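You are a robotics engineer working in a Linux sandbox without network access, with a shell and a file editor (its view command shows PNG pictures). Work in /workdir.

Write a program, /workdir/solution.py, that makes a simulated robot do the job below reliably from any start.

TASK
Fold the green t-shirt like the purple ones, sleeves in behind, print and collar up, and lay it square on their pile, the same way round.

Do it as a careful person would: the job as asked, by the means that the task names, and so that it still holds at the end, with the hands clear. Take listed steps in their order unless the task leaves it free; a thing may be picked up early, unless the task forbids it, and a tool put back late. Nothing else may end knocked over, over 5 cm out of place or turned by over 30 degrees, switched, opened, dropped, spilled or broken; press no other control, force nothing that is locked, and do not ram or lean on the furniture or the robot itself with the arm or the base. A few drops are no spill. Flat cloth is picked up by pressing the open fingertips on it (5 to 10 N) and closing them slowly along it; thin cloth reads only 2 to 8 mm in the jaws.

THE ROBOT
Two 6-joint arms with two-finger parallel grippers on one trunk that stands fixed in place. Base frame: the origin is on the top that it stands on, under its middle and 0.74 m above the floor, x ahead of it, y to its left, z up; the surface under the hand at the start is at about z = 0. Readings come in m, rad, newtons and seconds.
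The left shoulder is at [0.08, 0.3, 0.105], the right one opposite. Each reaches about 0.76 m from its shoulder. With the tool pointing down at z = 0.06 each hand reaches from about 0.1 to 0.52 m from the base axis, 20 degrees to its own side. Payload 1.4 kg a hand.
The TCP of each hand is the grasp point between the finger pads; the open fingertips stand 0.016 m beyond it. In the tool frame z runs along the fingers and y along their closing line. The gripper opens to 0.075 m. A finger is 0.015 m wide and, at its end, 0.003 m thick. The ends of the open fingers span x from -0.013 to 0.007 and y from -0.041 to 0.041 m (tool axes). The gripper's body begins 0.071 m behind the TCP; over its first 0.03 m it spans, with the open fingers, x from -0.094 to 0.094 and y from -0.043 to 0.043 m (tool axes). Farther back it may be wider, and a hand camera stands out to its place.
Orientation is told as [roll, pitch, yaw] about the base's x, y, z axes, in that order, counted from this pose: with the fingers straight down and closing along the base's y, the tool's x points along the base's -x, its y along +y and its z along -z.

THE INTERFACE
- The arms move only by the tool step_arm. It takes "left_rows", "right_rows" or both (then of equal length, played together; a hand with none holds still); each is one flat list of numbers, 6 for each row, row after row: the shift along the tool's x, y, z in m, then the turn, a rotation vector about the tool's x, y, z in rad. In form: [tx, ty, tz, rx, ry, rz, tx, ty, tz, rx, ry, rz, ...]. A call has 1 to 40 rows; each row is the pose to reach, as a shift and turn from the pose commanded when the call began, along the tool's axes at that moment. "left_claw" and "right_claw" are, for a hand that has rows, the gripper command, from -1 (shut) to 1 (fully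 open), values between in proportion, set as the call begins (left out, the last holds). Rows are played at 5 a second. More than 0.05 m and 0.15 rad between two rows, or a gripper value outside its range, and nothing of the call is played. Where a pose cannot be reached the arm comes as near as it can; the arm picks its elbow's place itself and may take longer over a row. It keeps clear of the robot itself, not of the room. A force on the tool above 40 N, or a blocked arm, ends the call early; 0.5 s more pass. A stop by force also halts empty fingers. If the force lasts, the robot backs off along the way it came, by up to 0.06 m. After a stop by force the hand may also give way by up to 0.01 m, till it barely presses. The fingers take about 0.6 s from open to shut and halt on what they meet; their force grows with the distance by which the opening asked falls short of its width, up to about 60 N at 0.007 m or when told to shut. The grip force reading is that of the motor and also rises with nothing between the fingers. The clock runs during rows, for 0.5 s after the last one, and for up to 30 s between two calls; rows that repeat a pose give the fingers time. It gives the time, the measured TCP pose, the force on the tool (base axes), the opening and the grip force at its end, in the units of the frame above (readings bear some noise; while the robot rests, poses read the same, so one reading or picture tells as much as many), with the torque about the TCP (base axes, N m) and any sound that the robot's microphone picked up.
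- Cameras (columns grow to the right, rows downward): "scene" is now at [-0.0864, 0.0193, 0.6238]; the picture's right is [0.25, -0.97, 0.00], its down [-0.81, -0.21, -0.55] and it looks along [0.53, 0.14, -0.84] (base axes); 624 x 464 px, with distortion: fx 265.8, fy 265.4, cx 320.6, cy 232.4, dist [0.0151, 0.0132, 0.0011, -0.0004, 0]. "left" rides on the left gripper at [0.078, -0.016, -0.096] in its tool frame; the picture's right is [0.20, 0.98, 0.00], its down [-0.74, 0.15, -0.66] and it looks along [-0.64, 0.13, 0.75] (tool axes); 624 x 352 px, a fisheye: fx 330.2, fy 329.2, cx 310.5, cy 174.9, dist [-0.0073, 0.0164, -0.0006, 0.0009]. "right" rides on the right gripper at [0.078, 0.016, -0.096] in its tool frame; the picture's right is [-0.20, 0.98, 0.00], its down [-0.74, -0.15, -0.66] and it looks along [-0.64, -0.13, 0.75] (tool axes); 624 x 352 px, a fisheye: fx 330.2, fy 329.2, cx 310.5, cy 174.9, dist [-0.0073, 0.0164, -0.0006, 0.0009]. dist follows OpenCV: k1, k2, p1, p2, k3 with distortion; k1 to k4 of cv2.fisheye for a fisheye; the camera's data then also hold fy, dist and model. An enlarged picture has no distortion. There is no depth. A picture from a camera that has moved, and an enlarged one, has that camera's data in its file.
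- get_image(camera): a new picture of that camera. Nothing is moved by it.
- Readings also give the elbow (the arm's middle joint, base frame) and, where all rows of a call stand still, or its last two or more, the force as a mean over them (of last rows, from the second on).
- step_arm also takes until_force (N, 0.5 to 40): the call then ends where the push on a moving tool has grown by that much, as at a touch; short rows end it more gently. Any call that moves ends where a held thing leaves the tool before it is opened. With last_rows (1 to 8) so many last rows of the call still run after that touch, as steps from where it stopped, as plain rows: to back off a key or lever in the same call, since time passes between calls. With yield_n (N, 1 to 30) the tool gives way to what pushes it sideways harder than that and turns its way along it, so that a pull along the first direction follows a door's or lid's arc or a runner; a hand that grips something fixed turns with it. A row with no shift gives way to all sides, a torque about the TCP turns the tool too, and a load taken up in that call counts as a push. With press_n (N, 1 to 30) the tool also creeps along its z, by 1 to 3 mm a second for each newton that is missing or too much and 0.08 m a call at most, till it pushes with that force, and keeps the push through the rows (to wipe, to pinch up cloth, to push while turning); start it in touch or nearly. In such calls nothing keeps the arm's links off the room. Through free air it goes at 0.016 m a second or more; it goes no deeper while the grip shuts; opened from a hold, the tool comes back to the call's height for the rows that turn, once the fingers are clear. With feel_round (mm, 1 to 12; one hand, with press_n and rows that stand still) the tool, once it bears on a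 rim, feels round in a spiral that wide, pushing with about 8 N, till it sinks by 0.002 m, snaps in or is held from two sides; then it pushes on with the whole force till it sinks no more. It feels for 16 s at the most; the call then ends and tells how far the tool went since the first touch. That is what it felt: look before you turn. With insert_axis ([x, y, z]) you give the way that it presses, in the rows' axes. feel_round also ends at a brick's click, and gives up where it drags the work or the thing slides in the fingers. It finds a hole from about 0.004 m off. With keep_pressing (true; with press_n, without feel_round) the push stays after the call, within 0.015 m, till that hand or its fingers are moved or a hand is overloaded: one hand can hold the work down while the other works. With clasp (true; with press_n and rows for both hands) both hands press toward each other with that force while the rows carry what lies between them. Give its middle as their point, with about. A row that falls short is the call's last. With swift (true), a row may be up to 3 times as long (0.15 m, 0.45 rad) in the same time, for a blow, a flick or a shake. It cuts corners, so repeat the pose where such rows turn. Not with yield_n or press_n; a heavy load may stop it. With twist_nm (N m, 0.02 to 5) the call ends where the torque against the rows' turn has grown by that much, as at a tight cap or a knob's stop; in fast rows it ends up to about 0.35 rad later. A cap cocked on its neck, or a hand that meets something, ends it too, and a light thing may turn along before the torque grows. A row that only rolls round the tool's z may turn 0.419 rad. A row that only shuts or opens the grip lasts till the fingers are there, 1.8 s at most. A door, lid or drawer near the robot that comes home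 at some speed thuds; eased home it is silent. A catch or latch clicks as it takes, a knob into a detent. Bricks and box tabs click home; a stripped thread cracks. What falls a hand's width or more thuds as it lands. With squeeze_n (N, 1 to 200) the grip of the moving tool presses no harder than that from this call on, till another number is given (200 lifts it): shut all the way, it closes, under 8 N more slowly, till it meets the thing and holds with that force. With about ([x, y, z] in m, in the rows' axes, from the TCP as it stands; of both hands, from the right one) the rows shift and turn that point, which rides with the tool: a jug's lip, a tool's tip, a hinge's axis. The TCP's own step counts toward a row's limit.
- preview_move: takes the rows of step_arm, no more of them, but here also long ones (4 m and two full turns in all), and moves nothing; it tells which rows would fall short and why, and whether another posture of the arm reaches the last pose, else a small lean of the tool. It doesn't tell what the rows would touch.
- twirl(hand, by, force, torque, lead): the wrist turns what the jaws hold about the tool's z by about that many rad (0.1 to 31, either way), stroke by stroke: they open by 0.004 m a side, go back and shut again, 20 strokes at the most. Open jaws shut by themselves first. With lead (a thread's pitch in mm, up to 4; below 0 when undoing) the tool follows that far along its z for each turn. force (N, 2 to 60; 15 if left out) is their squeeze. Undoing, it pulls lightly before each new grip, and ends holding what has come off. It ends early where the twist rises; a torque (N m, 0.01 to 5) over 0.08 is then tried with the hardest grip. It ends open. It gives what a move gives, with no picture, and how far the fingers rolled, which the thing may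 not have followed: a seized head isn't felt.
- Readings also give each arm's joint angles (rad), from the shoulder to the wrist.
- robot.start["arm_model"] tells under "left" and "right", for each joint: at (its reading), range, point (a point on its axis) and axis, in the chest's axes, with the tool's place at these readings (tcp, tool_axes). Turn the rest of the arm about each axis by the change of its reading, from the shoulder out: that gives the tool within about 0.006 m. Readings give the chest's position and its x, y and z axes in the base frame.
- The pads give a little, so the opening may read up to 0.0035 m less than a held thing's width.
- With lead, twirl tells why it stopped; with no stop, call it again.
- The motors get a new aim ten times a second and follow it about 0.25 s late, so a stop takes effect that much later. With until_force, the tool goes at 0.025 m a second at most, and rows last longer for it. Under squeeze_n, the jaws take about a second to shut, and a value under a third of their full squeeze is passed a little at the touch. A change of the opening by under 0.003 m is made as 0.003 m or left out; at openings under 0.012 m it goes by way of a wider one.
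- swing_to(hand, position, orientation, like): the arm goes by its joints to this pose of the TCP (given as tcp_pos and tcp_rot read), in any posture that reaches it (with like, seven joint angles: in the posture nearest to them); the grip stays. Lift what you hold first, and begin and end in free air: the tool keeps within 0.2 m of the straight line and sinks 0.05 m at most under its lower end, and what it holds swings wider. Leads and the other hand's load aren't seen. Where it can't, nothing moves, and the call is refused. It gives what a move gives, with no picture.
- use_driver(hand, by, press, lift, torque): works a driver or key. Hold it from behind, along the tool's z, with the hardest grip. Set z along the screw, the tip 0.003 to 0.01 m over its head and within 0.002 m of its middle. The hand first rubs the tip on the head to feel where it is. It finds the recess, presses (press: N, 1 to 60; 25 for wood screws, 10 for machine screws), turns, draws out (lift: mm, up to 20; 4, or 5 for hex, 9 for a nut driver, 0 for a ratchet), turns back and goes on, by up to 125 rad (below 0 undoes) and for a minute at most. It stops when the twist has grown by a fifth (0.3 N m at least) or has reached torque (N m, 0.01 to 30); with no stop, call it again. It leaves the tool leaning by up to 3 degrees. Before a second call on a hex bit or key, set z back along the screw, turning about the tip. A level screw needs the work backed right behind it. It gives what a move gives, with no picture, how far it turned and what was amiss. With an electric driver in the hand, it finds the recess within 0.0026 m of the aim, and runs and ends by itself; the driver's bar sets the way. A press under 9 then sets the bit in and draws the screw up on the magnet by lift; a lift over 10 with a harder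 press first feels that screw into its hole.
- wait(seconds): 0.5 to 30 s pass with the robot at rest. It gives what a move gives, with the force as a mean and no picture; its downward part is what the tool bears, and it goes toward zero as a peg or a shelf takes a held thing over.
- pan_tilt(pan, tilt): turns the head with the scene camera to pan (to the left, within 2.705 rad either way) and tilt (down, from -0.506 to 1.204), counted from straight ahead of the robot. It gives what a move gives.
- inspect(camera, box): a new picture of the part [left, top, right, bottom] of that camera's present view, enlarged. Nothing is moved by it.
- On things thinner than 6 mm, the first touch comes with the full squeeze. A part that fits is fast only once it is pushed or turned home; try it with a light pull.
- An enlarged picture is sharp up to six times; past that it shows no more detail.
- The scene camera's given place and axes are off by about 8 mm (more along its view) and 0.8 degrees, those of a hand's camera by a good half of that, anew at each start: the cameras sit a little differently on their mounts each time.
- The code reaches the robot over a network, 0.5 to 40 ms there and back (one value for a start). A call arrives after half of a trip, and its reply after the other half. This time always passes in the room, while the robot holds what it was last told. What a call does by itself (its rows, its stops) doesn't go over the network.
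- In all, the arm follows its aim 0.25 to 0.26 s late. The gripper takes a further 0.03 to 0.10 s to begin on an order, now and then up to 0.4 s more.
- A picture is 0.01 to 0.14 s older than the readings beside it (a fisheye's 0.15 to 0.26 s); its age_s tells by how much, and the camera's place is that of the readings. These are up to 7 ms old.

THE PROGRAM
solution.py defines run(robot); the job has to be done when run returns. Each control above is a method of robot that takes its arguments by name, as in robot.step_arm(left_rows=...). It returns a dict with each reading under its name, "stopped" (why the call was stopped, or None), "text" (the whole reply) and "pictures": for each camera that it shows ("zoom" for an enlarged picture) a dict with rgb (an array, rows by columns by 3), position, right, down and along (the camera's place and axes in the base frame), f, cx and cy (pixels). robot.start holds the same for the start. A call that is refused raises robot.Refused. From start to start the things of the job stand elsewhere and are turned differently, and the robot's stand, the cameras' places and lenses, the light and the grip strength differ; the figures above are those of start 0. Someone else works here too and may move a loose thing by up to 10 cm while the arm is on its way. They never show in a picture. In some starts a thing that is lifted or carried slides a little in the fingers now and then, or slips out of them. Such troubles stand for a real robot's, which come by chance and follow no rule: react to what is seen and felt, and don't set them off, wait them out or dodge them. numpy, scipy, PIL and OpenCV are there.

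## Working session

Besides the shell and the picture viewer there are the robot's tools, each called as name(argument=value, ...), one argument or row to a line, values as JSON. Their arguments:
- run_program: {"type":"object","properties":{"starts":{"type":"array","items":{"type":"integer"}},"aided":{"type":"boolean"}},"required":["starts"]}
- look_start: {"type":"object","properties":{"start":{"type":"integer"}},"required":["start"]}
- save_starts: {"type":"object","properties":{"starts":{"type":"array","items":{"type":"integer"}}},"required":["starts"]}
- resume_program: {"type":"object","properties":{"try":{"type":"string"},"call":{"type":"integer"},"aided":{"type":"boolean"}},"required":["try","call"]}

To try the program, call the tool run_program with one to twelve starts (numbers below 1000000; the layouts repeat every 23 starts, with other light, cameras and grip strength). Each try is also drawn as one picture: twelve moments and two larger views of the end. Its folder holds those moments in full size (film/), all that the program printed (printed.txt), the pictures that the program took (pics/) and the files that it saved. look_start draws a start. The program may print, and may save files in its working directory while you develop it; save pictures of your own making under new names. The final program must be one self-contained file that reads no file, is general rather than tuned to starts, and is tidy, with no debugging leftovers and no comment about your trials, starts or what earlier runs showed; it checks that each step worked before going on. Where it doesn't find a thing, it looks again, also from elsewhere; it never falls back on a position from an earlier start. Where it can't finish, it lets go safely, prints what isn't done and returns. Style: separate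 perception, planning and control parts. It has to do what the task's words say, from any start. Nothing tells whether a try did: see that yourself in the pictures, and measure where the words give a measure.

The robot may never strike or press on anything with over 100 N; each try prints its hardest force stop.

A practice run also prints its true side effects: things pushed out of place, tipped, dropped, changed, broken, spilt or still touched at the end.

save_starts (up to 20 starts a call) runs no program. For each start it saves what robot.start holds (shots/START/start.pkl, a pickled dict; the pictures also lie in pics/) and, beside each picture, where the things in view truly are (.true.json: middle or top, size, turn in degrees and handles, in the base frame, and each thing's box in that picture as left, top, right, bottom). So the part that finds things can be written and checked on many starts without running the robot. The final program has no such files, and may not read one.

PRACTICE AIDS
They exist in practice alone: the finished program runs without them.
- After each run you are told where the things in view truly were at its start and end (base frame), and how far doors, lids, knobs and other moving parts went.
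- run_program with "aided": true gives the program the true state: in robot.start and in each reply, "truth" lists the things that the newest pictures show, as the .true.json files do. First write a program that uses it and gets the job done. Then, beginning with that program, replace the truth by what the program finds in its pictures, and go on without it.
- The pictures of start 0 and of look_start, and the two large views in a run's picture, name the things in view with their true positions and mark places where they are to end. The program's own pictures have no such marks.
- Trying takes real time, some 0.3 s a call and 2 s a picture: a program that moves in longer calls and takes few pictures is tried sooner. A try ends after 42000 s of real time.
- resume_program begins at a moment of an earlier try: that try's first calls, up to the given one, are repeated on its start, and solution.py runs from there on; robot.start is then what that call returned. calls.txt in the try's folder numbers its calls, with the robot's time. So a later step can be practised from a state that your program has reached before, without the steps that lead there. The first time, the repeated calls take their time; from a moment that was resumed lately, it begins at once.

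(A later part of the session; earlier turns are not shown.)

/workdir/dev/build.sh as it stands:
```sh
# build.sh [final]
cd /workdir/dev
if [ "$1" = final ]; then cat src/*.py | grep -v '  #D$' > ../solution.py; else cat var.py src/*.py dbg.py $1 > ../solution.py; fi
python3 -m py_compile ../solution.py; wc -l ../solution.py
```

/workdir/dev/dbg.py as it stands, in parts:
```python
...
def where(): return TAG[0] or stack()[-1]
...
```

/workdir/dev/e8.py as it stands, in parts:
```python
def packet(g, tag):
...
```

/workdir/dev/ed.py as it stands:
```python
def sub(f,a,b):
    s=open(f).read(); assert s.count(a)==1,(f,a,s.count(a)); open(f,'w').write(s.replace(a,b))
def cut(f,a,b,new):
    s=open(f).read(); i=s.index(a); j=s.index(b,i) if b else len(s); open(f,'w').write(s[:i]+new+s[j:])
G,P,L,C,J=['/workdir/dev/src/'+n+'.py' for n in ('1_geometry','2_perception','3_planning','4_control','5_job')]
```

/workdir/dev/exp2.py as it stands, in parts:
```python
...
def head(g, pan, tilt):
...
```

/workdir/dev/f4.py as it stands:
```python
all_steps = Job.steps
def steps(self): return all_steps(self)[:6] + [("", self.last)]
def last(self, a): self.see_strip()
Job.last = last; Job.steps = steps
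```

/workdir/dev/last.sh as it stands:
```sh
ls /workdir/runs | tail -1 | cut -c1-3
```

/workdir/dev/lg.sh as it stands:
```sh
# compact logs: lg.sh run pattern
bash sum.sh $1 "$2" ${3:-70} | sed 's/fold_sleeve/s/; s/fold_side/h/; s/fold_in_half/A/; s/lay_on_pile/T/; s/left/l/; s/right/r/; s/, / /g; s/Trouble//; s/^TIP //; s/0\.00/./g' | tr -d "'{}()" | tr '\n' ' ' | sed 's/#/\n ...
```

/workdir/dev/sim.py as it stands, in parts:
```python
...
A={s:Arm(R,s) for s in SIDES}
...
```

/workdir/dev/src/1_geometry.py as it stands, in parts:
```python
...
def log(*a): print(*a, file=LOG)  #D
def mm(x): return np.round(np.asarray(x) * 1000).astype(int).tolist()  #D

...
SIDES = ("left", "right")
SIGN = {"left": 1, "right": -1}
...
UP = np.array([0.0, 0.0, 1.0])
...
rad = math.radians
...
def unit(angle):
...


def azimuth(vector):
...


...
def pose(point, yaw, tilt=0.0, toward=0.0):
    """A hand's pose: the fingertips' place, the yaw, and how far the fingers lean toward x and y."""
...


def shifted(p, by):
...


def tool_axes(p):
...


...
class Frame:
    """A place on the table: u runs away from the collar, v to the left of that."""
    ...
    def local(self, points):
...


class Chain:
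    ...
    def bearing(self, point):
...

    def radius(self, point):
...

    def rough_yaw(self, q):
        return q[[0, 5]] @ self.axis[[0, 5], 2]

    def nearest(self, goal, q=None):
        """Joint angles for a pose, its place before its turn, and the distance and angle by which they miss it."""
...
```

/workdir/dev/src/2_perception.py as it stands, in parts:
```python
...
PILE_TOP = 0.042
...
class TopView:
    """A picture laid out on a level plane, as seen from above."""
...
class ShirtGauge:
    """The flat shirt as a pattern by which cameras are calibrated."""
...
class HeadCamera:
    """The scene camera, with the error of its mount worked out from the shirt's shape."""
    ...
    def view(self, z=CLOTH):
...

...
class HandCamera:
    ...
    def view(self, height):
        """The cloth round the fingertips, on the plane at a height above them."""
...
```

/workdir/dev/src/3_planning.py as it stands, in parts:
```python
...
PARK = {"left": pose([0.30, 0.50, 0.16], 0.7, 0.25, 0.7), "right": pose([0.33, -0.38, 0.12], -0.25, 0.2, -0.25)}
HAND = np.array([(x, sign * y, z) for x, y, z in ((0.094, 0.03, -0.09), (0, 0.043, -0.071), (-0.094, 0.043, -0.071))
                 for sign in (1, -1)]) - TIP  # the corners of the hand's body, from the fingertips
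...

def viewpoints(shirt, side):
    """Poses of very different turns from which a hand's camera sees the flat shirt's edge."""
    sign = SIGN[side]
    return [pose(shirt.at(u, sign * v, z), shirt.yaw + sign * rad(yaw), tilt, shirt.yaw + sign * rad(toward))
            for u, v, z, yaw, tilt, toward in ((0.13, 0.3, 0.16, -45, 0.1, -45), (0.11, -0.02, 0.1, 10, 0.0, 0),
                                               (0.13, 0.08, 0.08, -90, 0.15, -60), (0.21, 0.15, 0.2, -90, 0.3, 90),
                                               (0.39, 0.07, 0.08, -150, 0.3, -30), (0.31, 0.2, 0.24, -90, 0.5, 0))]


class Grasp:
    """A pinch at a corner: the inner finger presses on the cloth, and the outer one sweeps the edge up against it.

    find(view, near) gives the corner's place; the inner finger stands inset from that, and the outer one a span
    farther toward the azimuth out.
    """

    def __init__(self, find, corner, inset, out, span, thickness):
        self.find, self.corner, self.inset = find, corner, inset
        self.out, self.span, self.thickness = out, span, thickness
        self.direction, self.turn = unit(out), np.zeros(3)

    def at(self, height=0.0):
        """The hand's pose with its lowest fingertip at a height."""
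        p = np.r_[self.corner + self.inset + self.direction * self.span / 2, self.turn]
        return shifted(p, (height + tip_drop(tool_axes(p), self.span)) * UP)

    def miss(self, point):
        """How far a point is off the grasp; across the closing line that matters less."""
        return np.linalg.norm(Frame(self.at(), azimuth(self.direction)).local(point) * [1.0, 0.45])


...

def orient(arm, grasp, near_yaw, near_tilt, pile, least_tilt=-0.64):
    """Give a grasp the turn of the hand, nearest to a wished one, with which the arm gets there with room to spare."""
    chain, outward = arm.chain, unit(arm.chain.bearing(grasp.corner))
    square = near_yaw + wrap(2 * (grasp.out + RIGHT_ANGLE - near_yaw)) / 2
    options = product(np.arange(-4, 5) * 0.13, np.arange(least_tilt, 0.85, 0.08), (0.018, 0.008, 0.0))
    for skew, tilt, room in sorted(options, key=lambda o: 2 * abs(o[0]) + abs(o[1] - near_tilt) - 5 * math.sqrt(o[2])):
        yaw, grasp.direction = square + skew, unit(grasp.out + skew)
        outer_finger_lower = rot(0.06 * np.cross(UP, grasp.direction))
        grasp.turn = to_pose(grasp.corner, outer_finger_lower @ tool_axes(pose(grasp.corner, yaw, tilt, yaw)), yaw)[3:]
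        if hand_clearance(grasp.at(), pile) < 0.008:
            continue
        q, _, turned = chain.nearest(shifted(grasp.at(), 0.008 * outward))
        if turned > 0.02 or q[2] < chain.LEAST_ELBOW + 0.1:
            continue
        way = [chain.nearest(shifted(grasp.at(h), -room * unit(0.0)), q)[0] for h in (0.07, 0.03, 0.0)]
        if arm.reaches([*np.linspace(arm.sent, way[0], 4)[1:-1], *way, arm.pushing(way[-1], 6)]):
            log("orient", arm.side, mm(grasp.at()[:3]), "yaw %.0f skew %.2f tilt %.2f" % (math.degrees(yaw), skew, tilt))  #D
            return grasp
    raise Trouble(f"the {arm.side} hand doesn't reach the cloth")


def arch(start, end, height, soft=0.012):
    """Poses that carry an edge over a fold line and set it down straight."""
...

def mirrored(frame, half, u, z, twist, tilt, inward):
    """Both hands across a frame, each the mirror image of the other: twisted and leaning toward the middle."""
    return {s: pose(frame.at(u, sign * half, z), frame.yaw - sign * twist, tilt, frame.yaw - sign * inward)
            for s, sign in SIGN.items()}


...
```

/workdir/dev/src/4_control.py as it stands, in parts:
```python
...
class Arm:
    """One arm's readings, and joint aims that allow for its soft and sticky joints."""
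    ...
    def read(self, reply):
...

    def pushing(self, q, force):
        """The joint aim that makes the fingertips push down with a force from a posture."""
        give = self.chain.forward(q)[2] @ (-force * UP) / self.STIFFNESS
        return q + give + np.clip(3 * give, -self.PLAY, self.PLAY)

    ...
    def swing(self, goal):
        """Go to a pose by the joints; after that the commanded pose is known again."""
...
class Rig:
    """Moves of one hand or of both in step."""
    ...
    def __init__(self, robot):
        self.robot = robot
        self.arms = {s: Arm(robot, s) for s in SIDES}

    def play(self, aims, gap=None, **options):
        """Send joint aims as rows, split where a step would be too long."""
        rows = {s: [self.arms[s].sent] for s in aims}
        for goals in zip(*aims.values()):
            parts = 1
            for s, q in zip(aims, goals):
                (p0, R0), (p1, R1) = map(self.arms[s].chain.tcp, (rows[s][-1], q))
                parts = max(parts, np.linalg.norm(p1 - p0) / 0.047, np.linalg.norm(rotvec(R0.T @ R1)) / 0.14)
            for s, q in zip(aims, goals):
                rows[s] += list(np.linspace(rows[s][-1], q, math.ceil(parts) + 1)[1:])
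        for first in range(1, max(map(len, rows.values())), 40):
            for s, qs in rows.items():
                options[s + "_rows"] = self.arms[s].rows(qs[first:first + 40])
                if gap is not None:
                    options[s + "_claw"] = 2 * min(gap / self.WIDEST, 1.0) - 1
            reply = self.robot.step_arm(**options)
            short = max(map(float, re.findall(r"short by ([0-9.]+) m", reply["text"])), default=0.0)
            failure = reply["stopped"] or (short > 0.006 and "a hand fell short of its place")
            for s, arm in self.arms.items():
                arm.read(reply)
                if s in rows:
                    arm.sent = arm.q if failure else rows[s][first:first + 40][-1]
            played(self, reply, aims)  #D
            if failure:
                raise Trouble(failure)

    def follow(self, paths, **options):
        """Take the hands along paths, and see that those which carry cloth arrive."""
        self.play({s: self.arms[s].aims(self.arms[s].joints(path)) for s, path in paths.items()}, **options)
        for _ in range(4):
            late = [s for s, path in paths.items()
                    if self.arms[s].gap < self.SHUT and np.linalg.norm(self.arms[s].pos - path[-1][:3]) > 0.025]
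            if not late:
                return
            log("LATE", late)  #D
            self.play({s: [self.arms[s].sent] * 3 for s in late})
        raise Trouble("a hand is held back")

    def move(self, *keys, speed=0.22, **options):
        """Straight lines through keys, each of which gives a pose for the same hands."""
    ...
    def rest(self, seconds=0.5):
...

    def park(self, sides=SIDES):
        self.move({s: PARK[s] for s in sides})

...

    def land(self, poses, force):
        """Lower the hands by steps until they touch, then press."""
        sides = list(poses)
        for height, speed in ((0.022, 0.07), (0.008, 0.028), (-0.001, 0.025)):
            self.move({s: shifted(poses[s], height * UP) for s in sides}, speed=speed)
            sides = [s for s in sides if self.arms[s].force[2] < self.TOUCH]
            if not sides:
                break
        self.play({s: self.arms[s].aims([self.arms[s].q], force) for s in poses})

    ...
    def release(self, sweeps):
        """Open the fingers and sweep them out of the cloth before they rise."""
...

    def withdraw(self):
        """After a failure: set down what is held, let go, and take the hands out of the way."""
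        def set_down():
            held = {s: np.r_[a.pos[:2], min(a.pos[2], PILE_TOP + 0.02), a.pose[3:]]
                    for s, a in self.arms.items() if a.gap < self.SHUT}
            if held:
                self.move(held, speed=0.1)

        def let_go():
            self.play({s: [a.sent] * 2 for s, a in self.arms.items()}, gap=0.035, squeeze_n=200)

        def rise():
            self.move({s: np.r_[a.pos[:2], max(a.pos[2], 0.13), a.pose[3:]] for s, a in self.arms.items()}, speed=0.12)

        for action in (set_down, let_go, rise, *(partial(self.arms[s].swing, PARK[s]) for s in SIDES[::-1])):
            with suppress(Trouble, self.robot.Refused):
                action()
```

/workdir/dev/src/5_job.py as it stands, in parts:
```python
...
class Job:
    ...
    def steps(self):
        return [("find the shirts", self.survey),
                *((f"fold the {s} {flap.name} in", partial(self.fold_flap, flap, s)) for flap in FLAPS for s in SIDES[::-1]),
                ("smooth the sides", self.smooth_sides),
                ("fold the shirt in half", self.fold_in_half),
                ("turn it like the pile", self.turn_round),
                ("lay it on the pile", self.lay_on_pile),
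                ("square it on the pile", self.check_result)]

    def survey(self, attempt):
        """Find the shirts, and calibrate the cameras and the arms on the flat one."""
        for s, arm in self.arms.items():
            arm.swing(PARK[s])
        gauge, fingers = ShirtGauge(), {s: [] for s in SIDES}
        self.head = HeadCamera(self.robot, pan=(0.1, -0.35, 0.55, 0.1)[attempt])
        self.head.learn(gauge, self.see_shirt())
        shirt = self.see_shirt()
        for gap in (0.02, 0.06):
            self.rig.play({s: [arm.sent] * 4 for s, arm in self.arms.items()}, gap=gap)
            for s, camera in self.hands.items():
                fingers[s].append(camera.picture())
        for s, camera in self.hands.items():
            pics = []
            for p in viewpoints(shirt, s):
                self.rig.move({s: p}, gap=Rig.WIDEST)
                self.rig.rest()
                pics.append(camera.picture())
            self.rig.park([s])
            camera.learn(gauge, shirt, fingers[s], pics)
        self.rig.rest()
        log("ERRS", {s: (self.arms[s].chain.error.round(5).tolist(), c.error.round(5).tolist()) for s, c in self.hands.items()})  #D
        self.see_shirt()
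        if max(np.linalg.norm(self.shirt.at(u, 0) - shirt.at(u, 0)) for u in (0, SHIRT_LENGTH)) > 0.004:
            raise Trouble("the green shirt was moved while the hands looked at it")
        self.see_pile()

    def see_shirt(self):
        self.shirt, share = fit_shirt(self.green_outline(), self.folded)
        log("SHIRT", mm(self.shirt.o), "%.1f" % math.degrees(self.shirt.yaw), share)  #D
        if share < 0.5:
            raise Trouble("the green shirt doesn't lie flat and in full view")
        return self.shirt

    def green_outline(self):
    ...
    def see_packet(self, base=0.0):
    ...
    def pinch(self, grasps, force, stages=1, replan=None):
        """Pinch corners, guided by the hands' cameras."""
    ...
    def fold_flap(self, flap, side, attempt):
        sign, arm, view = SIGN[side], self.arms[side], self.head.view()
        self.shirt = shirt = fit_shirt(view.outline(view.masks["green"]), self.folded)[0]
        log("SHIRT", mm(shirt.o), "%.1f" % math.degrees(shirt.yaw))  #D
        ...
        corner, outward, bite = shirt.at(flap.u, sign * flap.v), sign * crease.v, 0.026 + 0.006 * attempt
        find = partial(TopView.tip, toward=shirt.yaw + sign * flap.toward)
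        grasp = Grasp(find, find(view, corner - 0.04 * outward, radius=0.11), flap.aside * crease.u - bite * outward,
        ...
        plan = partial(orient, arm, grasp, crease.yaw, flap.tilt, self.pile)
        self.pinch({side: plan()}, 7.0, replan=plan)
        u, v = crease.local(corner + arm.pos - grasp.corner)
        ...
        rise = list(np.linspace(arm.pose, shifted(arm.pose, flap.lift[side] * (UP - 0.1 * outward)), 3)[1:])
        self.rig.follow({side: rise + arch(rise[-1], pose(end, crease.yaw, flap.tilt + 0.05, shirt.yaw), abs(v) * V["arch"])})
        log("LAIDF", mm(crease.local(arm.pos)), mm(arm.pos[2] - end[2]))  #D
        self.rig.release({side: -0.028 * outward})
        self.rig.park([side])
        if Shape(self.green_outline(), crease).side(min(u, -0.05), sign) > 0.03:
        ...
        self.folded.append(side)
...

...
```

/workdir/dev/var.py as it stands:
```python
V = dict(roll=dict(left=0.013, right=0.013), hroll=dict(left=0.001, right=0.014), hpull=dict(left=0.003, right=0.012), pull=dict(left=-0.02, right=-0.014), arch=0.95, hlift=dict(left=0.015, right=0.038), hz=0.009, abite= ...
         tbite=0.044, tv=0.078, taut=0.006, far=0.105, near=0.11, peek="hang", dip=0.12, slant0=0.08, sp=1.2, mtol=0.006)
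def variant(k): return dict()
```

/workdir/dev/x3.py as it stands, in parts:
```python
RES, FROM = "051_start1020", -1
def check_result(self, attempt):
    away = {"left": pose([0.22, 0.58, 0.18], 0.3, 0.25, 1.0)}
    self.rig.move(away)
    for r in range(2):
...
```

View /workdir/pics/m.png

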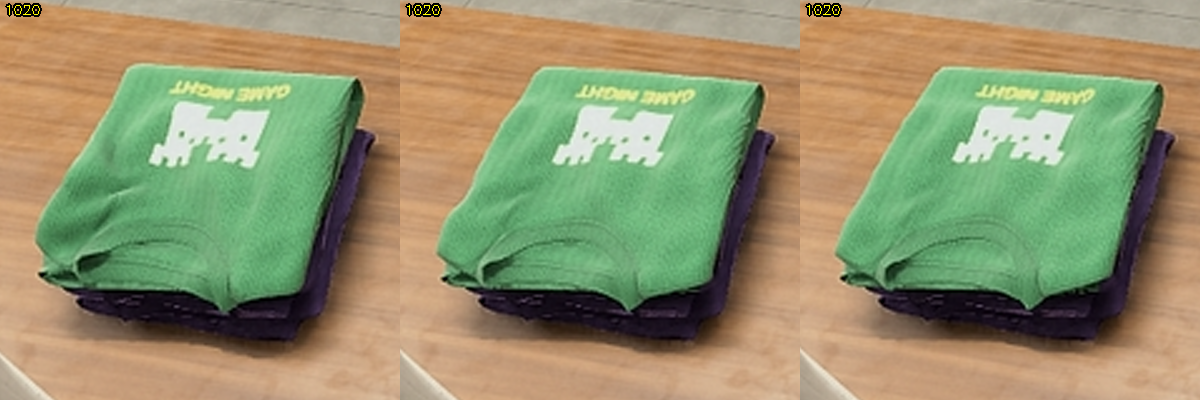

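```bash
cd /workdir/dev && python3 - <<'E'
from ed import *
sub(C,'''    def withdraw(self):''','''    def pat(self, side, poses):
        for p in poses:
            above = {side: shifted(p, 0.055 * UP)}
            self.move(above, gap=0.04)
            self.move({side: p}, speed=0.07)
            self.move(above, speed=0.12)

    def withdraw(self):''')
sub(L,'''HAND = np.array(''','''CLEAR = dict(PARK, left=pose([0.22, 0.58, 0.18], 0.3, 0.25, 1.0))
HAND = np.array(''')
sub(L,'''def mirrored(''','''def pats(packet, z):
    """Poses that press a packet along both sides, from its collar to its fold."""
    return [pose(packet.at(u, v * (-1) ** row, z), packet.yaw, 0.1, packet.yaw)
            for row, u in enumerate((-0.075, -0.02, 0.035, 0.095)) for v in (0.065, -0.065)]


def mirrored(''')
sub(J,'''                ("square it on the pile"''','''                ("pat it smooth", self.pat_smooth),
                ("square it on the pile"''')
sub(J,'''    def check_result(self, attempt):
        self.rig.move({"left": pose([0.22, 0.58, 0.18], 0.3, 0.25, 1.0), "right": PARK["right"]})
''','''    def pat_smooth(self, attempt):
        self.rig.move(CLEAR)
        self.rig.pat("left", pats(self.see_packet(PILE_TOP), PILE_TOP + 0.005))
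        self.rig.move(CLEAR)

    def check_result(self, attempt):
''')
E
bash build.sh
```

```text
1225 ../solution.py
```

run_program(
  starts=[1022,1023,1024,1025,1026,1027,1028],
  aided=true,
)

```text
start 1022: the program ran to its end; ended at 27 s after 36 calls; force stops 0; side effects: none; picture: runs/055_start1022/film.png
truly, at the start (base frame, m): green t-shirt middle [0.361, -0.329, 0.002], its own corners (two of the hem, then the upper outer ends) [[0.568, -0.088, 0.002], [0.658, -0.442, 0.003], [0.306, -0.626, 0.003], [0.171, -0.094, 0.003]], the middle of its top edge [0.144, -0.384, 0.002], 100% lying open; folded purple t-shirt middle [0.367, 0.058, 0.031], turned 113.0 degrees; folded purple t-shirt middle [0.364, 0.05, 0.01], turned 110.0 degrees
truly, at the end (base frame, m): green t-shirt middle [0.361, -0.329, 0.002], its own corners (two of the hem, then the upper outer ends) [[0.568, -0.088, 0.002], [0.658, -0.442, 0.003], [0.306, -0.626, 0.003], [0.171, -0.094, 0.003]], the middle of its top edge [0.144, -0.384, 0.002], 100% lying open; lever unit middle [0.203, 0.884, 0.04], turned -170.0 degrees; folded purple t-shirt middle [0.364, 0.05, 0.01], turned 110.0 degrees; folded purple t-shirt middle [0.367, 0.058, 0.031], turned 113.0 degrees
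Not done: find the shirts; fold the right hem corner in; fold the left hem corner in; fold the right sleeve in; fold the left sleeve in; smooth the sides; fold the shirt in half; turn it like the pile; lay it on the pile; pat it smooth; square it on the pile (the green shirt doesn't lie flat and in full view).

start 1023: the program ran to its end; ended at 306 s after 236 calls; force stops 0; side effects: none; picture: runs/055_start1023/film.png
truly, at the start (base frame, m): green t-shirt middle [0.325, -0.034, 0.002], its own corners (two of the hem, then the upper outer ends) [[0.572, 0.165, 0.002], [0.597, -0.199, 0.003], [0.217, -0.317, 0.003], [0.18, 0.231, 0.003]], the middle of its top edge [0.102, -0.05, 0.002], 100% lying open; folded purple t-shirt middle [0.433, 0.299, 0.031], turned 100.0 degrees; folded purple t-shirt middle [0.428, 0.291, 0.01], turned 97.0 degrees
truly, at the end (base frame, m): green t-shirt middle [0.44, 0.297, 0.053], its own corners (two of the hem, then the upper outer ends) [[0.347, 0.248, 0.05], [0.352, 0.307, 0.05], [0.438, 0.259, 0.06], [0.49, 0.278, 0.048]], the middle of its top edge [0.327, 0.28, 0.049], 27% lying open; folded purple t-shirt middle [0.433, 0.299, 0.031], turned 100.0 degrees; folded purple t-shirt middle [0.428, 0.292, 0.01], turned 97.0 degrees
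The green shirt lies folded on the pile.

start 1024: the program ran to its end; ended at 304 s after 239 calls; force stops 0; side effects: none; picture: runs/055_start1024/film.png
truly, at the start (base frame, m): green t-shirt middle [0.311, -0.006, 0.002], its own corners (two of the hem, then the upper outer ends) [[0.564, 0.186, 0.002], [0.577, -0.179, 0.003], [0.193, -0.284, 0.003], [0.174, 0.265, 0.003]], the middle of its top edge [0.087, -0.013, 0.002], 100% lying open; folded purple t-shirt middle [0.402, 0.392, 0.031], turned 112.0 degrees; folded purple t-shirt middle [0.399, 0.384, 0.01], turned 109.0 degrees
truly, at the end (base frame, m): green t-shirt middle [0.411, 0.394, 0.053], its own corners (two of the hem, then the upper outer ends) [[0.337, 0.332, 0.05], [0.304, 0.396, 0.05], [0.403, 0.381, 0.046], [0.47, 0.381, 0.05]], the middle of its top edge [0.31, 0.339, 0.05], 29% lying open; folded purple t-shirt middle [0.401, 0.391, 0.031], turned 111.0 degrees; folded purple t-shirt middle [0.398, 0.383, 0.01], turned 109.0 degrees
The green shirt lies folded on the pile.

start 1025: the program ran to its end; ended at 308 s after 245 calls; force stops 0; side effects: none; picture: runs/055_start1025/film.png
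truly, at the start (base frame, m): green t-shirt middle [0.308, 0.03, 0.002], its own corners (two of the hem, then the upper outer ends) [[0.578, 0.198, 0.002], [0.557, -0.167, 0.003], [0.166, -0.237, 0.003], [0.197, 0.311, 0.003]], the middle of its top edge [0.084, 0.043, 0.002], 100% lying open; folded purple t-shirt middle [0.431, 0.39, 0.031], turned 88.0 degrees; folded purple t-shirt middle [0.425, 0.384, 0.01], turned 86.0 degrees
truly, at the end (base frame, m): green t-shirt middle [0.436, 0.384, 0.053], its own corners (two of the hem, then the upper outer ends) [[0.333, 0.352, 0.054], [0.334, 0.437, 0.056], [0.425, 0.353, 0.061], [0.483, 0.348, 0.047]], the middle of its top edge [0.324, 0.383, 0.059], 28% lying open; folded purple t-shirt middle [0.43, 0.39, 0.031], turned 88.0 degrees; folded purple t-shirt middle [0.424, 0.384, 0.01], turned 86.0 degrees
The green shirt lies folded on the pile.

start 1026: the program ran to its end; ended at 259 s after 214 calls; force stops 0; side effects: none; picture: runs/055_start1026/film.png
truly, at the start (base frame, m): green t-shirt middle [0.299, -0.026, 0.002], its own corners (two of the hem, then the upper outer ends) [[0.553, 0.164, 0.002], [0.564, -0.201, 0.003], [0.18, -0.304, 0.003], [0.164, 0.245, 0.003]], the middle of its top edge [0.075, -0.033, 0.002], 100% lying open; folded purple t-shirt middle [0.387, 0.357, 0.031], turned 102.0 degrees; folded purple t-shirt middle [0.383, 0.35, 0.01], turned 99.0 degrees
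truly, at the end (base frame, m): green t-shirt middle [0.519, 0.384, 0.043], its own corners (two of the hem, then the upper outer ends) [[0.477, 0.35, 0.08], [0.5, 0.419, 0.07], [0.541, 0.348, 0.054], [0.505, 0.376, 0.043]], the middle of its top edge [0.462, 0.369, 0.072], 16% lying open; folded purple t-shirt middle [0.387, 0.357, 0.031], turned 102.0 degrees; folded purple t-shirt middle [0.383, 0.35, 0.01], turned 99.0 degrees
Not done: lay it on the pile; pat it smooth; square it on the pile (the shirt has come unfolded).

start 1027: the program ran to its end; ended at 310 s after 234 calls; force stops 0; side effects: none; picture: runs/055_start1027/film.png
truly, at the start (base frame, m): green t-shirt middle [0.317, 0.042, 0.002], its own corners (two of the hem, then the upper outer ends) [[0.59, 0.204, 0.002], [0.562, -0.16, 0.003], [0.169, -0.222, 0.003], [0.211, 0.326, 0.003]], the middle of its top edge [0.094, 0.059, 0.002], 100% lying open; folded purple t-shirt middle [0.465, 0.418, 0.031], turned 78.0 degrees; folded purple t-shirt middle [0.458, 0.413, 0.01], turned 75.0 degrees
truly, at the end (base frame, m): green t-shirt middle [0.467, 0.412, 0.053], its own corners (two of the hem, then the upper outer ends) [[0.37, 0.414, 0.053], [0.405, 0.48, 0.048], [0.453, 0.382, 0.057], [0.494, 0.36, 0.047]], the middle of its top edge [0.354, 0.44, 0.051], 28% lying open; folded purple t-shirt middle [0.463, 0.417, 0.031], turned 78.0 degrees; folded purple t-shirt middle [0.456, 0.413, 0.01], turned 75.0 degrees
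The green shirt lies folded on the pile.

start 1028: the program ran to its end; ended at 303 s after 232 calls; force stops 0; side effects: none; picture: runs/055_start1028/film.png
truly, at the start (base frame, m): green t-shirt middle [0.317, 0.002, 0.002], its own corners (two of the hem, then the upper outer ends) [[0.586, 0.171, 0.002], [0.567, -0.193, 0.003], [0.176, -0.265, 0.003], [0.205, 0.283, 0.003]], the middle of its top edge [0.094, 0.014, 0.002], 100% lying open; folded purple t-shirt middle [0.467, 0.372, 0.031], turned 82.0 degrees; folded purple t-shirt middle [0.46, 0.367, 0.01], turned 80.0 degrees
truly, at the end (base frame, m): green t-shirt middle [0.48, 0.373, 0.053], its own corners (two of the hem, then the upper outer ends) [[0.378, 0.363, 0.055], [0.399, 0.432, 0.055], [0.448, 0.334, 0.061], [0.506, 0.335, 0.047]], the middle of its top edge [0.365, 0.385, 0.043], 27% lying open; folded purple t-shirt middle [0.466, 0.371, 0.031], turned 82.0 degrees; folded purple t-shirt middle [0.459, 0.366, 0.01], turned 79.0 degrees
The green shirt lies folded on the pile.
```

```bash
cd /workdir/dev; R=$(bash last.sh); echo $R; tail -22 ../runs/055_start1026/log.txt | cut -c1-230
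```

```text
055
PILEOUT 12
  lay_on_pile hoist t=236.5  | l [420, 73, 267] F [-8.1, 4.1, -8.2] gap 0.0051 | r [412, -91, 282] F [-6.3, -2.0, -7.8] gap 0.0048
LOOK hang own [[412, -36, 284], [426, 24, 263], [436, -61, 210], [410, -30, 145]] neck [0.398, -0.014, 0.284] top 0.303 open 0.09 centre [0.43, -0.021, 0.182] size None purple [([387, 357], 12.0), ([383, 350], 9.0)]
  lay_on_pile drape t=242.0  | l [459, 455, 243] F [-7.0, -2.8, -4.8] gap 0.0051 | r [497, 299, 259] F [-11.5, -15.9, -6.7] gap 0.0045
  lay_on_pile drape t=243.2  | l [461, 457, 192] F [-0.5, 1.6, 4.4] gap 0.0051 | r [491, 301, 190] F [13.7, 18.0, 3.1] gap 0.0045
LATE ['right']
  lay_on_pile drape t=244.3  | r [492, 301, 196] F [12.6, 18.4, 1.9] gap 0.0045
LATE ['right']
  lay_on_pile drape t=245.4  | r [492, 301, 196] F [13.0, 18.8, 2.8] gap 0.0045
LATE ['right']
  lay_on_pile drape t=246.6  | r [492, 301, 196] F [12.4, 18.8, 3.3] gap 0.0045
LATE ['right']
  lay_on_pile drape t=247.8  | r [492, 301, 196] F [12.1, 17.9, 2.7] gap 0.0045
FAIL 0 Trouble('a hand is held back')
  withdraw set_down t=249.9  | l [463, 458, 63] F [-0.5, 0.6, 7.0] gap 0.0048 | r [490, 305, 68] F [1.6, 3.2, 3.5] gap 0.0045
  withdraw let_go t=251.1  | l [467, 460, 73] F [-0.4, 1.0, 5.0] gap 0.0349 | r [492, 304, 71] F [1.7, 2.6, 4.3] gap 0.0355
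  withdraw rise t=252.5  | l [469, 460, 133] F [-0.9, -0.5, -5.1] gap 0.0349 | r [493, 305, 118] F [-0.5, -1.9, -5.6] gap 0.0355
LOOK lay_on_pile own [[477, 350, 80], [500, 419, 70], [541, 348, 54], [505, 376, 43]] neck [0.462, 0.369, 0.072] top 0.093 open 0.16 centre [0.519, 0.384, 0.043] size None purple [([387, 357], 12.0), ([383, 350], 9.0)]
BOX green [559, 428] yaw 17.3 [137, 227] out 14 logo [55, -21]
FAIL 1 NotDone('the shirt has come unfolded')
  withdraw let_go t=256.6  | l [303, 496, 159] F [-6.5, -5.1, -6.9] gap 0.0349 | r [338, -384, 120] F [6.3, -2.5, 3.0] gap 0.0355
  withdraw rise t=257.4  | l [303, 495, 159] F [-5.2, -4.6, -5.8] gap 0.0349 | r [338, -383, 130] F [-2.3, 2.1, -5.7] gap 0.0355
```

```bash
cd /workdir/dev && python3 - <<'E'
from ed import *
sub(C,'path[-1][:3]) > 0.025]','path[-1][:3]) > 0.045]')
sub(C,'''        for _ in range(4):
            late =''','''        dev = max([np.linalg.norm(self.arms[s].pos - path[-1][:3]) for s, path in paths.items() if self.arms[s].gap < self.SHUT], default=0)  #D
        if dev > 0.024: log("DEV", where(), mm(dev))  #D
        for _ in range(4):
            late =''')
E
bash build.sh; bash lg.sh 055 "^RESULT\|^DRAPED\|^FAIL\|^LATE" 120;  grep -h "^LOOK \(check\|pat\)" ../runs/055_*/log.txt | sed 's/.*top//' | cut -c1-6 | tr -d '\n'; python3 fin.py 5 255 055/1023,1024,1025,1027,1028; cp ../pics/m.png /tmp/a.png; python3 ov.py 5 055/1023,1024,1025,1027,1028 255; python3 -c "
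import cv2,numpy as np
I=[cv2.imread(f) for f in('/tmp/a.png','/workdir/pics/m.png')]
cv2.imwrite('/workdir/pics/m.png',np.vstack([cv2.resize(c,(I[0].shape[1],c.shape[0])) for c in I]))"
```

```text
1227 ../solution.py

#1022 FAIL 0 "the green shirt doesnt lie flat and in full view" FAIL 1 "the green shirt doesnt lie flat and in full view" FAIL 2 "the green shirt doesnt lie flat and in full view" FAIL 3 "the green shirt doesnt lie flat and in full view" 
#1023 LATE [r] DRAPED slant 80 ends [123 122 113] mid [-18 -9 -6] hands -1 LATE [r] DRAPED slant 25 ends [124 125 122] mid [-11 -4 3] hands -2 RESULT [0 -2] 2.1 [231 211] off 9 out 9 
#1024 LATE [r] DRAPED slant 80 ends [110 115 116] mid [-19 -17 -9] hands -2 DRAPED slant -21 ends [111 123 129] mid [-12 -3 4] hands -2 RESULT [2 -1] 4.4 [234 220] off 15 out 10 
#1025 DRAPED slant 80 ends [116 112 112] mid [-8 -7 -5] hands -4 DRAPED slant 33 ends [113 113 120] mid [-4 -3 3] hands -6 RESULT [3 -4] 5.1 [225 219] off 20 out 8 
#1026 LATE [r] LATE [r] LATE [r] LATE [r] FAIL 0 a hand is held back FAIL 1 NotDonethe shirt has come unfolded 
#1027 DRAPED slant 80 ends [118 115 117] mid [-5 -7 -6] hands -1 DRAPED slant 33 ends [115 113 116] mid [-2 -5 -3] hands 0 RESULT [-1 -5] -2.6 [230 225] off 17 out 9 
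#1028 DRAPED slant 80 ends [120 124 128] mid [2 2 5] hands -6 RESULT [9 3] 1.1 [232 209] off 13 out 9 
 0.081 0.072 0.082 0.076 0.077 0.073 0.079 0.071 0.078 0.072
```

View /workdir/pics/m.png

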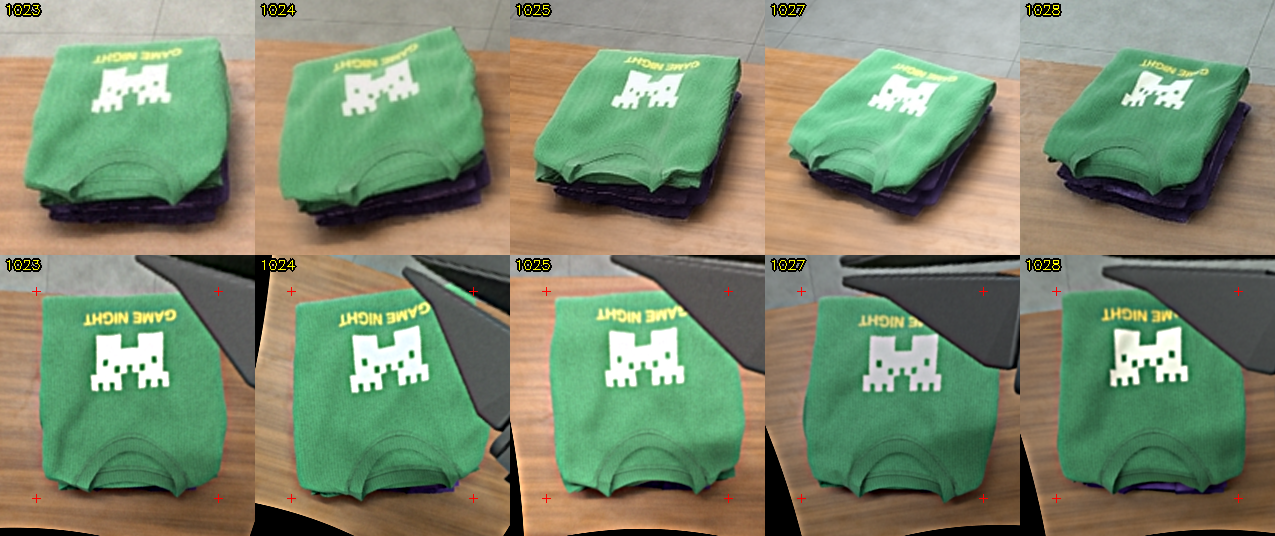

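View /workdir/runs/055_start1022/film/11_27s.png

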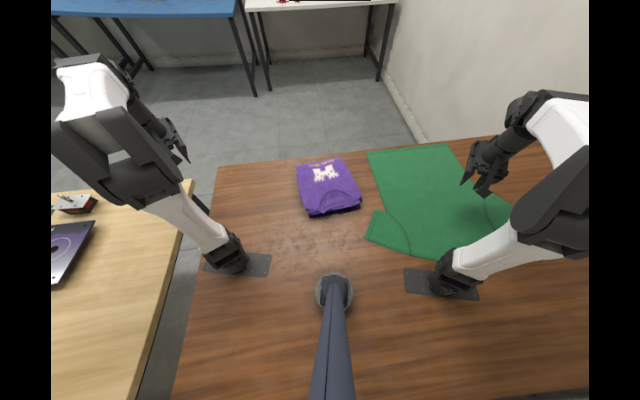

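```bash
cd /workdir/runs/055_start1022; ls film pics; cut -c1-150 log.txt | grep -v "^  " | head -20; cat /workdir/dev/sim.py | head -60
```

```text
film:
00_0s.png
01_4s.png
02_4s.png
03_9s.png
04_10s.png
05_17s.png
06_17s.png
07_17s.png
08_23s.png
09_23s.png
10_23s.png
11_27s.png

pics:
000_left.json
000_left.png
000_right.json
000_right.png
000_scene.json
000_scene.png
004_scene.json
004_scene.png
005_zoom.json
005_zoom.png
014_scene.json
014_scene.png
015_zoom.json
015_zoom.png
024_scene.json
024_scene.png
025_zoom.json
025_zoom.png
034_scene.json
034_scene.png
035_zoom.json
035_zoom.png
V 10 {'roll': {'left': 0.013, 'right': 0.013}, 'hroll': {'left': 0.001, 'right': 0.014}, 'hpull': {'left': 0.003, 'right': 0.012}, 'pull': {'left': -0
LOOK survey own [[568, -88, 2], [658, -442, 3], [306, -626, 3], [171, -94, 3]] neck [0.144, -0.384, 0.002] top 0.007 open 1.0 centre [0.361, -0.329, 0
SHIRT [143, -344, 0] 9.2 0.334453781512605
FAIL 0 Trouble("the green shirt doesn't lie flat and in full view")
LOOK survey own [[568, -88, 2], [658, -442, 3], [306, -626, 3], [171, -94, 3]] neck [0.144, -0.384, 0.002] top 0.007 open 1.0 centre [0.361, -0.329, 0
SHIRT [141, -331, 0] 7.2 0.3125
FAIL 1 Trouble("the green shirt doesn't lie flat and in full view")
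LOOK survey own [[568, -88, 2], [658, -442, 3], [306, -626, 3], [171, -94, 3]] neck [0.144, -0.384, 0.002] top 0.007 open 1.0 centre [0.361, -0.329, 0
SHIRT [142, -338, 0] 8.3 0.3447098976109215
FAIL 2 Trouble("the green shirt doesn't lie flat and in full view")
LOOK survey own [[568, -88, 2], [658, -442, 3], [306, -626, 3], [171, -94, 3]] neck [0.144, -0.384, 0.002] top 0.007 open 1.0 centre [0.361, -0.329, 0
SHIRT [143, -344, 0] 9.0 0.351027397260274
FAIL 3 Trouble("the green shirt doesn't lie flat and in full view")
import os,glob,pickle,json
os.chdir('/tmp'); exec(open('/workdir/dev/var.py').read())
for f in sorted(glob.glob('/workdir/dev/src/[1234]*.py')): exec(open(f).read())
np.set_printoptions(precision=2,suppress=True,linewidth=170)
class R: start=pickle.load(open('/workdir/shots/20/start.pkl','rb'))
A={s:Arm(R,s) for s in SIDES}
def put(a,p):
    a.q=a.sent=a.chain.nearest(p)[0]; a.pos,a.R=a.chain.forward(a.q)[:2]; a.pose=to_pose(a.pos,a.R,a.chain.rough_yaw(a.q))
```

```bash
cd /workdir/dev && cp -r src old/src055 && cp var.py old/var055.py && python3 - <<'E'
exec(open('/workdir/dev/sim.py').read())
import re
print(A['right'].chain.range.round(2).tolist()); print(A['right'].chain.point, A['right'].chain.tip)
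rows=[]
for f in glob.glob('/workdir/runs/05[015]*/log.txt')+glob.glob('/workdir/runs/04[34]*/log.txt'):
    for l in open(f):
        m=re.match(r'orient (\w+) \[(.*)\] yaw (\S+) skew (\S+) tilt (\S+)',l)
        if m:
            p=np.array(eval(m[2]))/1000; c=A[m[1]].chain
            rows.append((round(c.radius(p),3),round(math.degrees(c.bearing(p))),float(m[3]),float(m[5])))
rows=sorted(set(rows)); print([tuple(map(float,r)) for r in rows if r[0]<0.19][::3]); print([tuple(map(float,r)) for r in rows[-5:]])
E
```

```text
[[-2.58, 3.02], [-1.54, 2.06], [0.03, 3.05], [-1.54, 1.54], [0.03, 3.11], [-2.06, 2.06]]
[[ 0.06 -0.3   0.06]
 [ 0.08 -0.3   0.1 ]
 [ 0.19 -0.3   0.34]
 [ 0.45 -0.3   0.36]
 [ 0.48 -0.3   0.29]
 [ 0.44 -0.3   0.25]] [ 0.4  -0.29  0.11]
[(0.104, 31.0, -8.0, -0.08), (0.135, 30.0, -7.0, -0.08), (0.145, -21.0, 4.0, -0.08), (0.15, 31.0, -4.0, -0.08), (0.156, -1.0, -2.0, -0.16), (0.157, 30.0, -2.0, -0.08), (0.159, 23.0, -2.0, -0.08), (0.162, -61.0, -150.0, 0.56), (0.166, 1.0, 3.0, -0.24), (0.167, 1.0, -3.0, -0.16), (0.169, -29.0, 4.0, -0.08), (0.17, -4.0, -2.0, -0.24), (0.174, -72.0, -147.0, 0.56), (0.174, 14.0, -3.0, -0.08), (0.176, -69.0, -153.0, 0.56), (0.179, -71.0, -148.0, 0.56), (0.183, -1.0, -2.0, -0.08), (0.183, 70.0, 144.0, 0.56), (0.184, -3.0, -6.0, -0.08), (0.186, 72.0, 148.0, 0.56)]
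[(0.539, 16.0, 15.0, 0.32), (0.542, -16.0, -17.0, 0.4), (0.545, -15.0, -18.0, 0.48), (0.553, -18.0, -23.0, 0.4), (0.553, -16.0, -17.0, 0.4)]
```

save_starts(
  starts=[1022,1045],
)

```text
shots/1022: start.pkl, pics/000_scene.true.json, pics/000_right.true.json, pics/000_left.true.json
shots/1045: start.pkl, pics/000_scene.true.json, pics/000_right.true.json, pics/000_left.true.json
```

```bash
cd /workdir/dev && python3 - <<'E'
from ed import *
sub(G,'''    def rough_yaw(self, q):''','''    def place(self, bearing, radius, z):
        return np.r_[(self.point[0] + radius * unit(bearing))[:2], z]

    def rough_yaw(self, q):''')
sub(L,'''CLEAR = dict(PARK, left=pose([0.22, 0.58, 0.18], 0.3, 0.25, 1.0))
''','''ASIDE = {s: pose([0.03, sign * 0.58, 0.14], sign * 1.2, 0.2, sign * 1.7) for s, sign in SIGN.items()}
OFF_THE_PILE = pose([0.22, 0.58, 0.18], 0.3, 0.25, 1.0)
''')
cut(L,'def viewpoints(','class Grasp','''def viewpoints(shirt, chain):
    """Poses of very different turns, within an arm's reach, from which its camera sees the flat shirt's edge."""
    sign = np.sign(shirt.local(chain.point[0])[1])
    for u, v, z, yaw, tilt, toward in ((0.13, 0.3, 0.16, -45, 0.1, -45), (0.11, -0.02, 0.1, 10, 0.0, 0),
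                                       (0.13, 0.08, 0.08, -90, 0.15, -60), (0.21, 0.15, 0.2, -90, 0.3, 90),
                                       (0.39, 0.07, 0.08, -150, 0.3, -30), (0.31, 0.2, 0.24, -90, 0.5, 0)):
        point = shirt.at(u, sign * v)
        point = chain.place(chain.bearing(point), np.clip(chain.radius(point), V["vmin"], 0.52), z)
        yield pose(point, shirt.yaw + sign * rad(yaw), tilt, shirt.yaw + sign * rad(toward))


''')
sub(C,'''    def pushing(self, q, force):''','''    def halfway(self, goal):
        """The pose midway to a goal, on an arc round the arm's foot."""
        bearing, radius, *rest = np.mean([np.r_[self.chain.bearing(p), self.chain.radius(p), p[2:]] for p in (self.pose, goal)], axis=0)
        return np.r_[self.chain.place(bearing, radius, rest[0]), rest[1:]]

    def pushing(self, q, force):''')
sub(C,'''        self.arms = {s: Arm(robot, s) for s in SIDES}
''','''        self.arms, self.parks = {s: Arm(robot, s) for s in SIDES}, dict(PARK)
''')
cut(C,'    def park(self','    def land(','''    def travel(self, poses, *further, **options):
        self.move({s: self.arms[s].halfway(p) for s, p in poses.items()}, poses, *further, **options)

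    def park(self, sides=SIDES):
        self.travel({s: self.parks[s] for s in sides})

    def stow(self, side):
        self.arms[side].swing(self.parks[side])

    def approach(self, poses, gap):
        self.travel(*({s: shifted(p, height * UP) for s, p in poses.items()} for height in (0.085, 0.045)),
                    gap=gap, squeeze_n=200)

''')
sub(C,'partial(self.arms[s].swing, PARK[s])','partial(self.stow, s)')
sub(J,'''        for s, arm in self.arms.items():
            arm.swing(PARK[s])
        gauge, fingers = ShirtGauge(), {s: [] for s in SIDES}
        self.head = HeadCamera(self.robot, pan=(0.1, -0.35, 0.55, 0.1)[attempt])
''','''        self.clear_view(pan=(0.1, -0.35, 0.55, 0.1)[attempt])
        gauge, fingers = ShirtGauge(), {s: [] for s in SIDES}
''')
sub(J,'''            for p in viewpoints(shirt, s):
                self.rig.move({s: p}, gap=Rig.WIDEST)''','''            for p in viewpoints(shirt, camera.arm.chain):
                self.rig.travel({s: p}, gap=Rig.WIDEST)''')
sub(J,'''    def see_shirt(self):''','''    def clear_view(self, pan):
        """Park the arms where they don't hide the shirt, and turn the head to it."""
        for s in SIDES:
            self.rig.stow(s)
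        self.head = HeadCamera(self.robot, pan)
        middle = self.green_outline().mean(axis=0)
        for s, sign in SIGN.items():
            if sign * middle[1] > 0.15:
                self.rig.parks[s] = ASIDE[s]
                self.rig.stow(s)
                self.head = HeadCamera(self.robot, 0.7 * azimuth(middle))

    def nearest_arm(self, point):
        return min(self.arms.values(), key=lambda arm: arm.chain.radius(point))

    def see_shirt(self):''')
sub(J,'''        sign, arm, view = SIGN[side], self.arms[side], self.head.view()''','''        sign, view = SIGN[side], self.head.view()''')
sub(J,'''        find = partial(TopView.tip, toward=shirt.yaw + sign * flap.toward)''','''        arm, find = self.nearest_arm(corner), partial(TopView.tip, toward=shirt.yaw + sign * flap.toward)''')
sub(J,'self.pinch({side: plan()}','self.pinch({arm.side: plan()}')
sub(J,'self.rig.follow({side: rise + arch(rise[-1], pose(end, crease.yaw, flap.tilt + 0.05, shirt.yaw), abs(v) * V["arch"])})',
 'way = rise + arch(rise[-1], pose(end, crease.yaw, flap.tilt + 0.05, shirt.yaw), abs(v) * V["arch"])\n        self.rig.follow({arm.side: [off_the_foot(arm.chain, p) for p in way]})')
sub(J,'''        self.rig.release({side: -0.028 * outward})
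        self.rig.park([side])''','''        self.rig.release({arm.side: -0.028 * outward})
        self.rig.park([arm.side])''')
sub(L,'''def orient(''','''def off_the_foot(chain, p):
    """A pose leant so that the hand's camera keeps off the foot of its own arm."""
    for tilt in np.arange(0.0, 0.6, 0.02):
        leant = np.r_[p[:4], p[4:] - tilt * unit(chain.bearing(p))[:2]]
        if chain.radius(p[:3] + tool_axes(leant) @ HAND[:2].mean(axis=0)) > V["foot"]:
            break
    return leant


def orient(''')
sub(L,'yield pose(point, shirt.yaw + sign * rad(yaw), tilt, shirt.yaw + sign * rad(toward))','yield off_the_foot(chain, pose(point, shirt.yaw + sign * rad(yaw), tilt, shirt.yaw + sign * rad(toward)))')
sub(L,'np.clip(chain.radius(point), V["vmin"], 0.52)','min(chain.radius(point), 0.52)')
sub(J,'''        self.rig.move(CLEAR)
        self.rig.pat("left", pats(self.see_packet(PILE_TOP), PILE_TOP + 0.005))
        self.rig.move(CLEAR)
''','''        self.rig.parks["left"] = OFF_THE_PILE
        self.rig.park()
        self.rig.pat("left", pats(self.see_packet(PILE_TOP), PILE_TOP + 0.005))
        self.rig.park(["left"])
''')
sub('/workdir/dev/var.py','mtol=0.006','mtol=0.006, foot=0.085')
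E
python3 - <<'E'
exec(open('/workdir/dev/sim.py').read())
for name,sh in (('usual',Frame(np.array([0.088,0.047]),-0.1)),('u2',Frame(np.array([0.1,-0.05]),0.07)),('ten',Frame(np.array([0.144,-0.384]),rad(14.3)))):
  for s in SIDES:
    c=A[s].chain; print(name,s,[(round(float(c.radius(p)),2),mm(c.nearest(p)[1]),round(float(c.nearest(p)[2]),2)) for p in viewpoints(sh,c)])
c=A['right'].chain
for r,b,y,t in [(0.104, 31.0, -8.0, -0.08), (0.135, 30.0, -7.0, -0.08), (0.145, -21.0, 4.0, -0.08), (0.156, -1.0, -2.0, -0.16), (0.166, 1.0, 3.0, -0.24), (0.183, -1.0, -2.0, -0.08)]:
    p=pose(c.place(rad(b),r,0),rad(y),t,rad(y)); print(r,b,t,round(c.radius(p[:3] + tool_axes(p) @ HAND[:2].mean(axis=0)),3), off_the_foot(c,p)[4:])
E
```

```text
usual left [(0.19, 0, 0.05), (0.31, 0, 0.0), (0.25, 0, 0.0), (0.28, 1, 0.32), (0.48, 0, 0.15), (0.37, 0, 0.0)]
usual right [(0.13, 2, 0.48), (0.38, 0, 0.0), (0.3, 0, 0.0), (0.28, 1, 0.42), (0.47, 0, 0.0), (0.34, 0, 0.0)]
u2 left [(0.15, 1, 0.2), (0.39, 0, 0.0), (0.31, 0, 0.0), (0.3, 1, 0.42), (0.49, 0, 0.0), (0.36, 0, 0.0)]
u2 right [(0.19, 0, 0.04), (0.31, 0, 0.0), (0.25, 0, 0.0), (0.28, 0, 0.32), (0.48, 0, 0.16), (0.37, 0, 0.0)]
ten left [(0.39, 0, 0.08), (0.52, 0, 0.19), (0.52, 0, 0.19), (0.52, 10, 1.31), (0.52, 0, 0.0), (0.52, 10, 1.08)]
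ten right [(0.27, 0, 0.05), (0.21, 0, 0.0), (0.19, 0, 0.0), (0.27, 0, 0.17), (0.45, 0, 0.45), (0.38, 0, 0.0)]
0.104 31.0 -0.08 0.066 [-0.3  -0.12]
0.135 30.0 -0.08 0.084 [-0.1 -0. ]
0.145 -21.0 -0.08 0.075 [-0.17  0.03]
0.156 -1.0 -0.16 0.077 [-0.24  0.01]
0.166 1.0 -0.24 0.097 [-0.24 -0.01]
0.183 -1.0 -0.08 0.095 [-0.08  0.  ]
```

```bash
cd /workdir/dev && python3 - <<'E'
from ed import *
cut(L,'        point = shirt.at(u, sign * v)\n','class Grasp','''        p = pose(shirt.at(u, sign * v, z), shirt.yaw + sign * rad(yaw), tilt, shirt.yaw + sign * rad(toward))
        while chain.radius(p) > (0.51 if chain.nearest(p)[2] < 0.3 else 0.38):
            p = shifted(p, -0.01 * unit(chain.bearing(p)))
        yield p


''')
cut(L,'def off_the_foot','def orient(','''def off_the_foot(chain, path):
    """A path's poses, leant where need be so that the hand's camera keeps off the foot of its own arm."""
    def room(p):
        return chain.radius(p[:3] + tool_axes(p) @ HAND[:2].mean(axis=0))

    for p in path:
        while room(p) < min(V["foot"], room(path[0])) and np.linalg.norm(p[4:]) < 0.6:
            p = np.r_[p[:4], p[4:] - 0.02 * unit(chain.bearing(p))[:2]]
        yield p


''')
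sub(J,'[off_the_foot(arm.chain, p) for p in way]','list(off_the_foot(arm.chain, way))')
sub('/workdir/dev/var.py','foot=0.085','foot=0.095')
E
python3 - <<'E'
exec(open('/workdir/dev/sim.py').read())
for name,sh in (('ten',Frame(np.array([0.144,-0.384]),rad(14.3))),):
  for s in SIDES:
    c=A[s].chain; print(name,s,[(mm(p[:3]),round(float(c.nearest(p)[2]),2)) for p in viewpoints(sh,c)])
E
bash build.sh f4.py
```

```text
ten left [([196, -61, 160], 0.08), ([200, -184, 100], 0.15), ([219, -179, 80], 0.14), ([233, -36, 200], 0.58), ([388, -83, 80], 0.0), ([351, -59, 240], 0.3)]
ten right [([196, -61, 160], 0.05), ([256, -376, 100], 0.0), ([250, -274, 80], 0.0), ([310, -187, 200], 0.17), ([426, -234, 80], 0.43), ([395, -114, 240], 0.0)]
1275 ../solution.py
```

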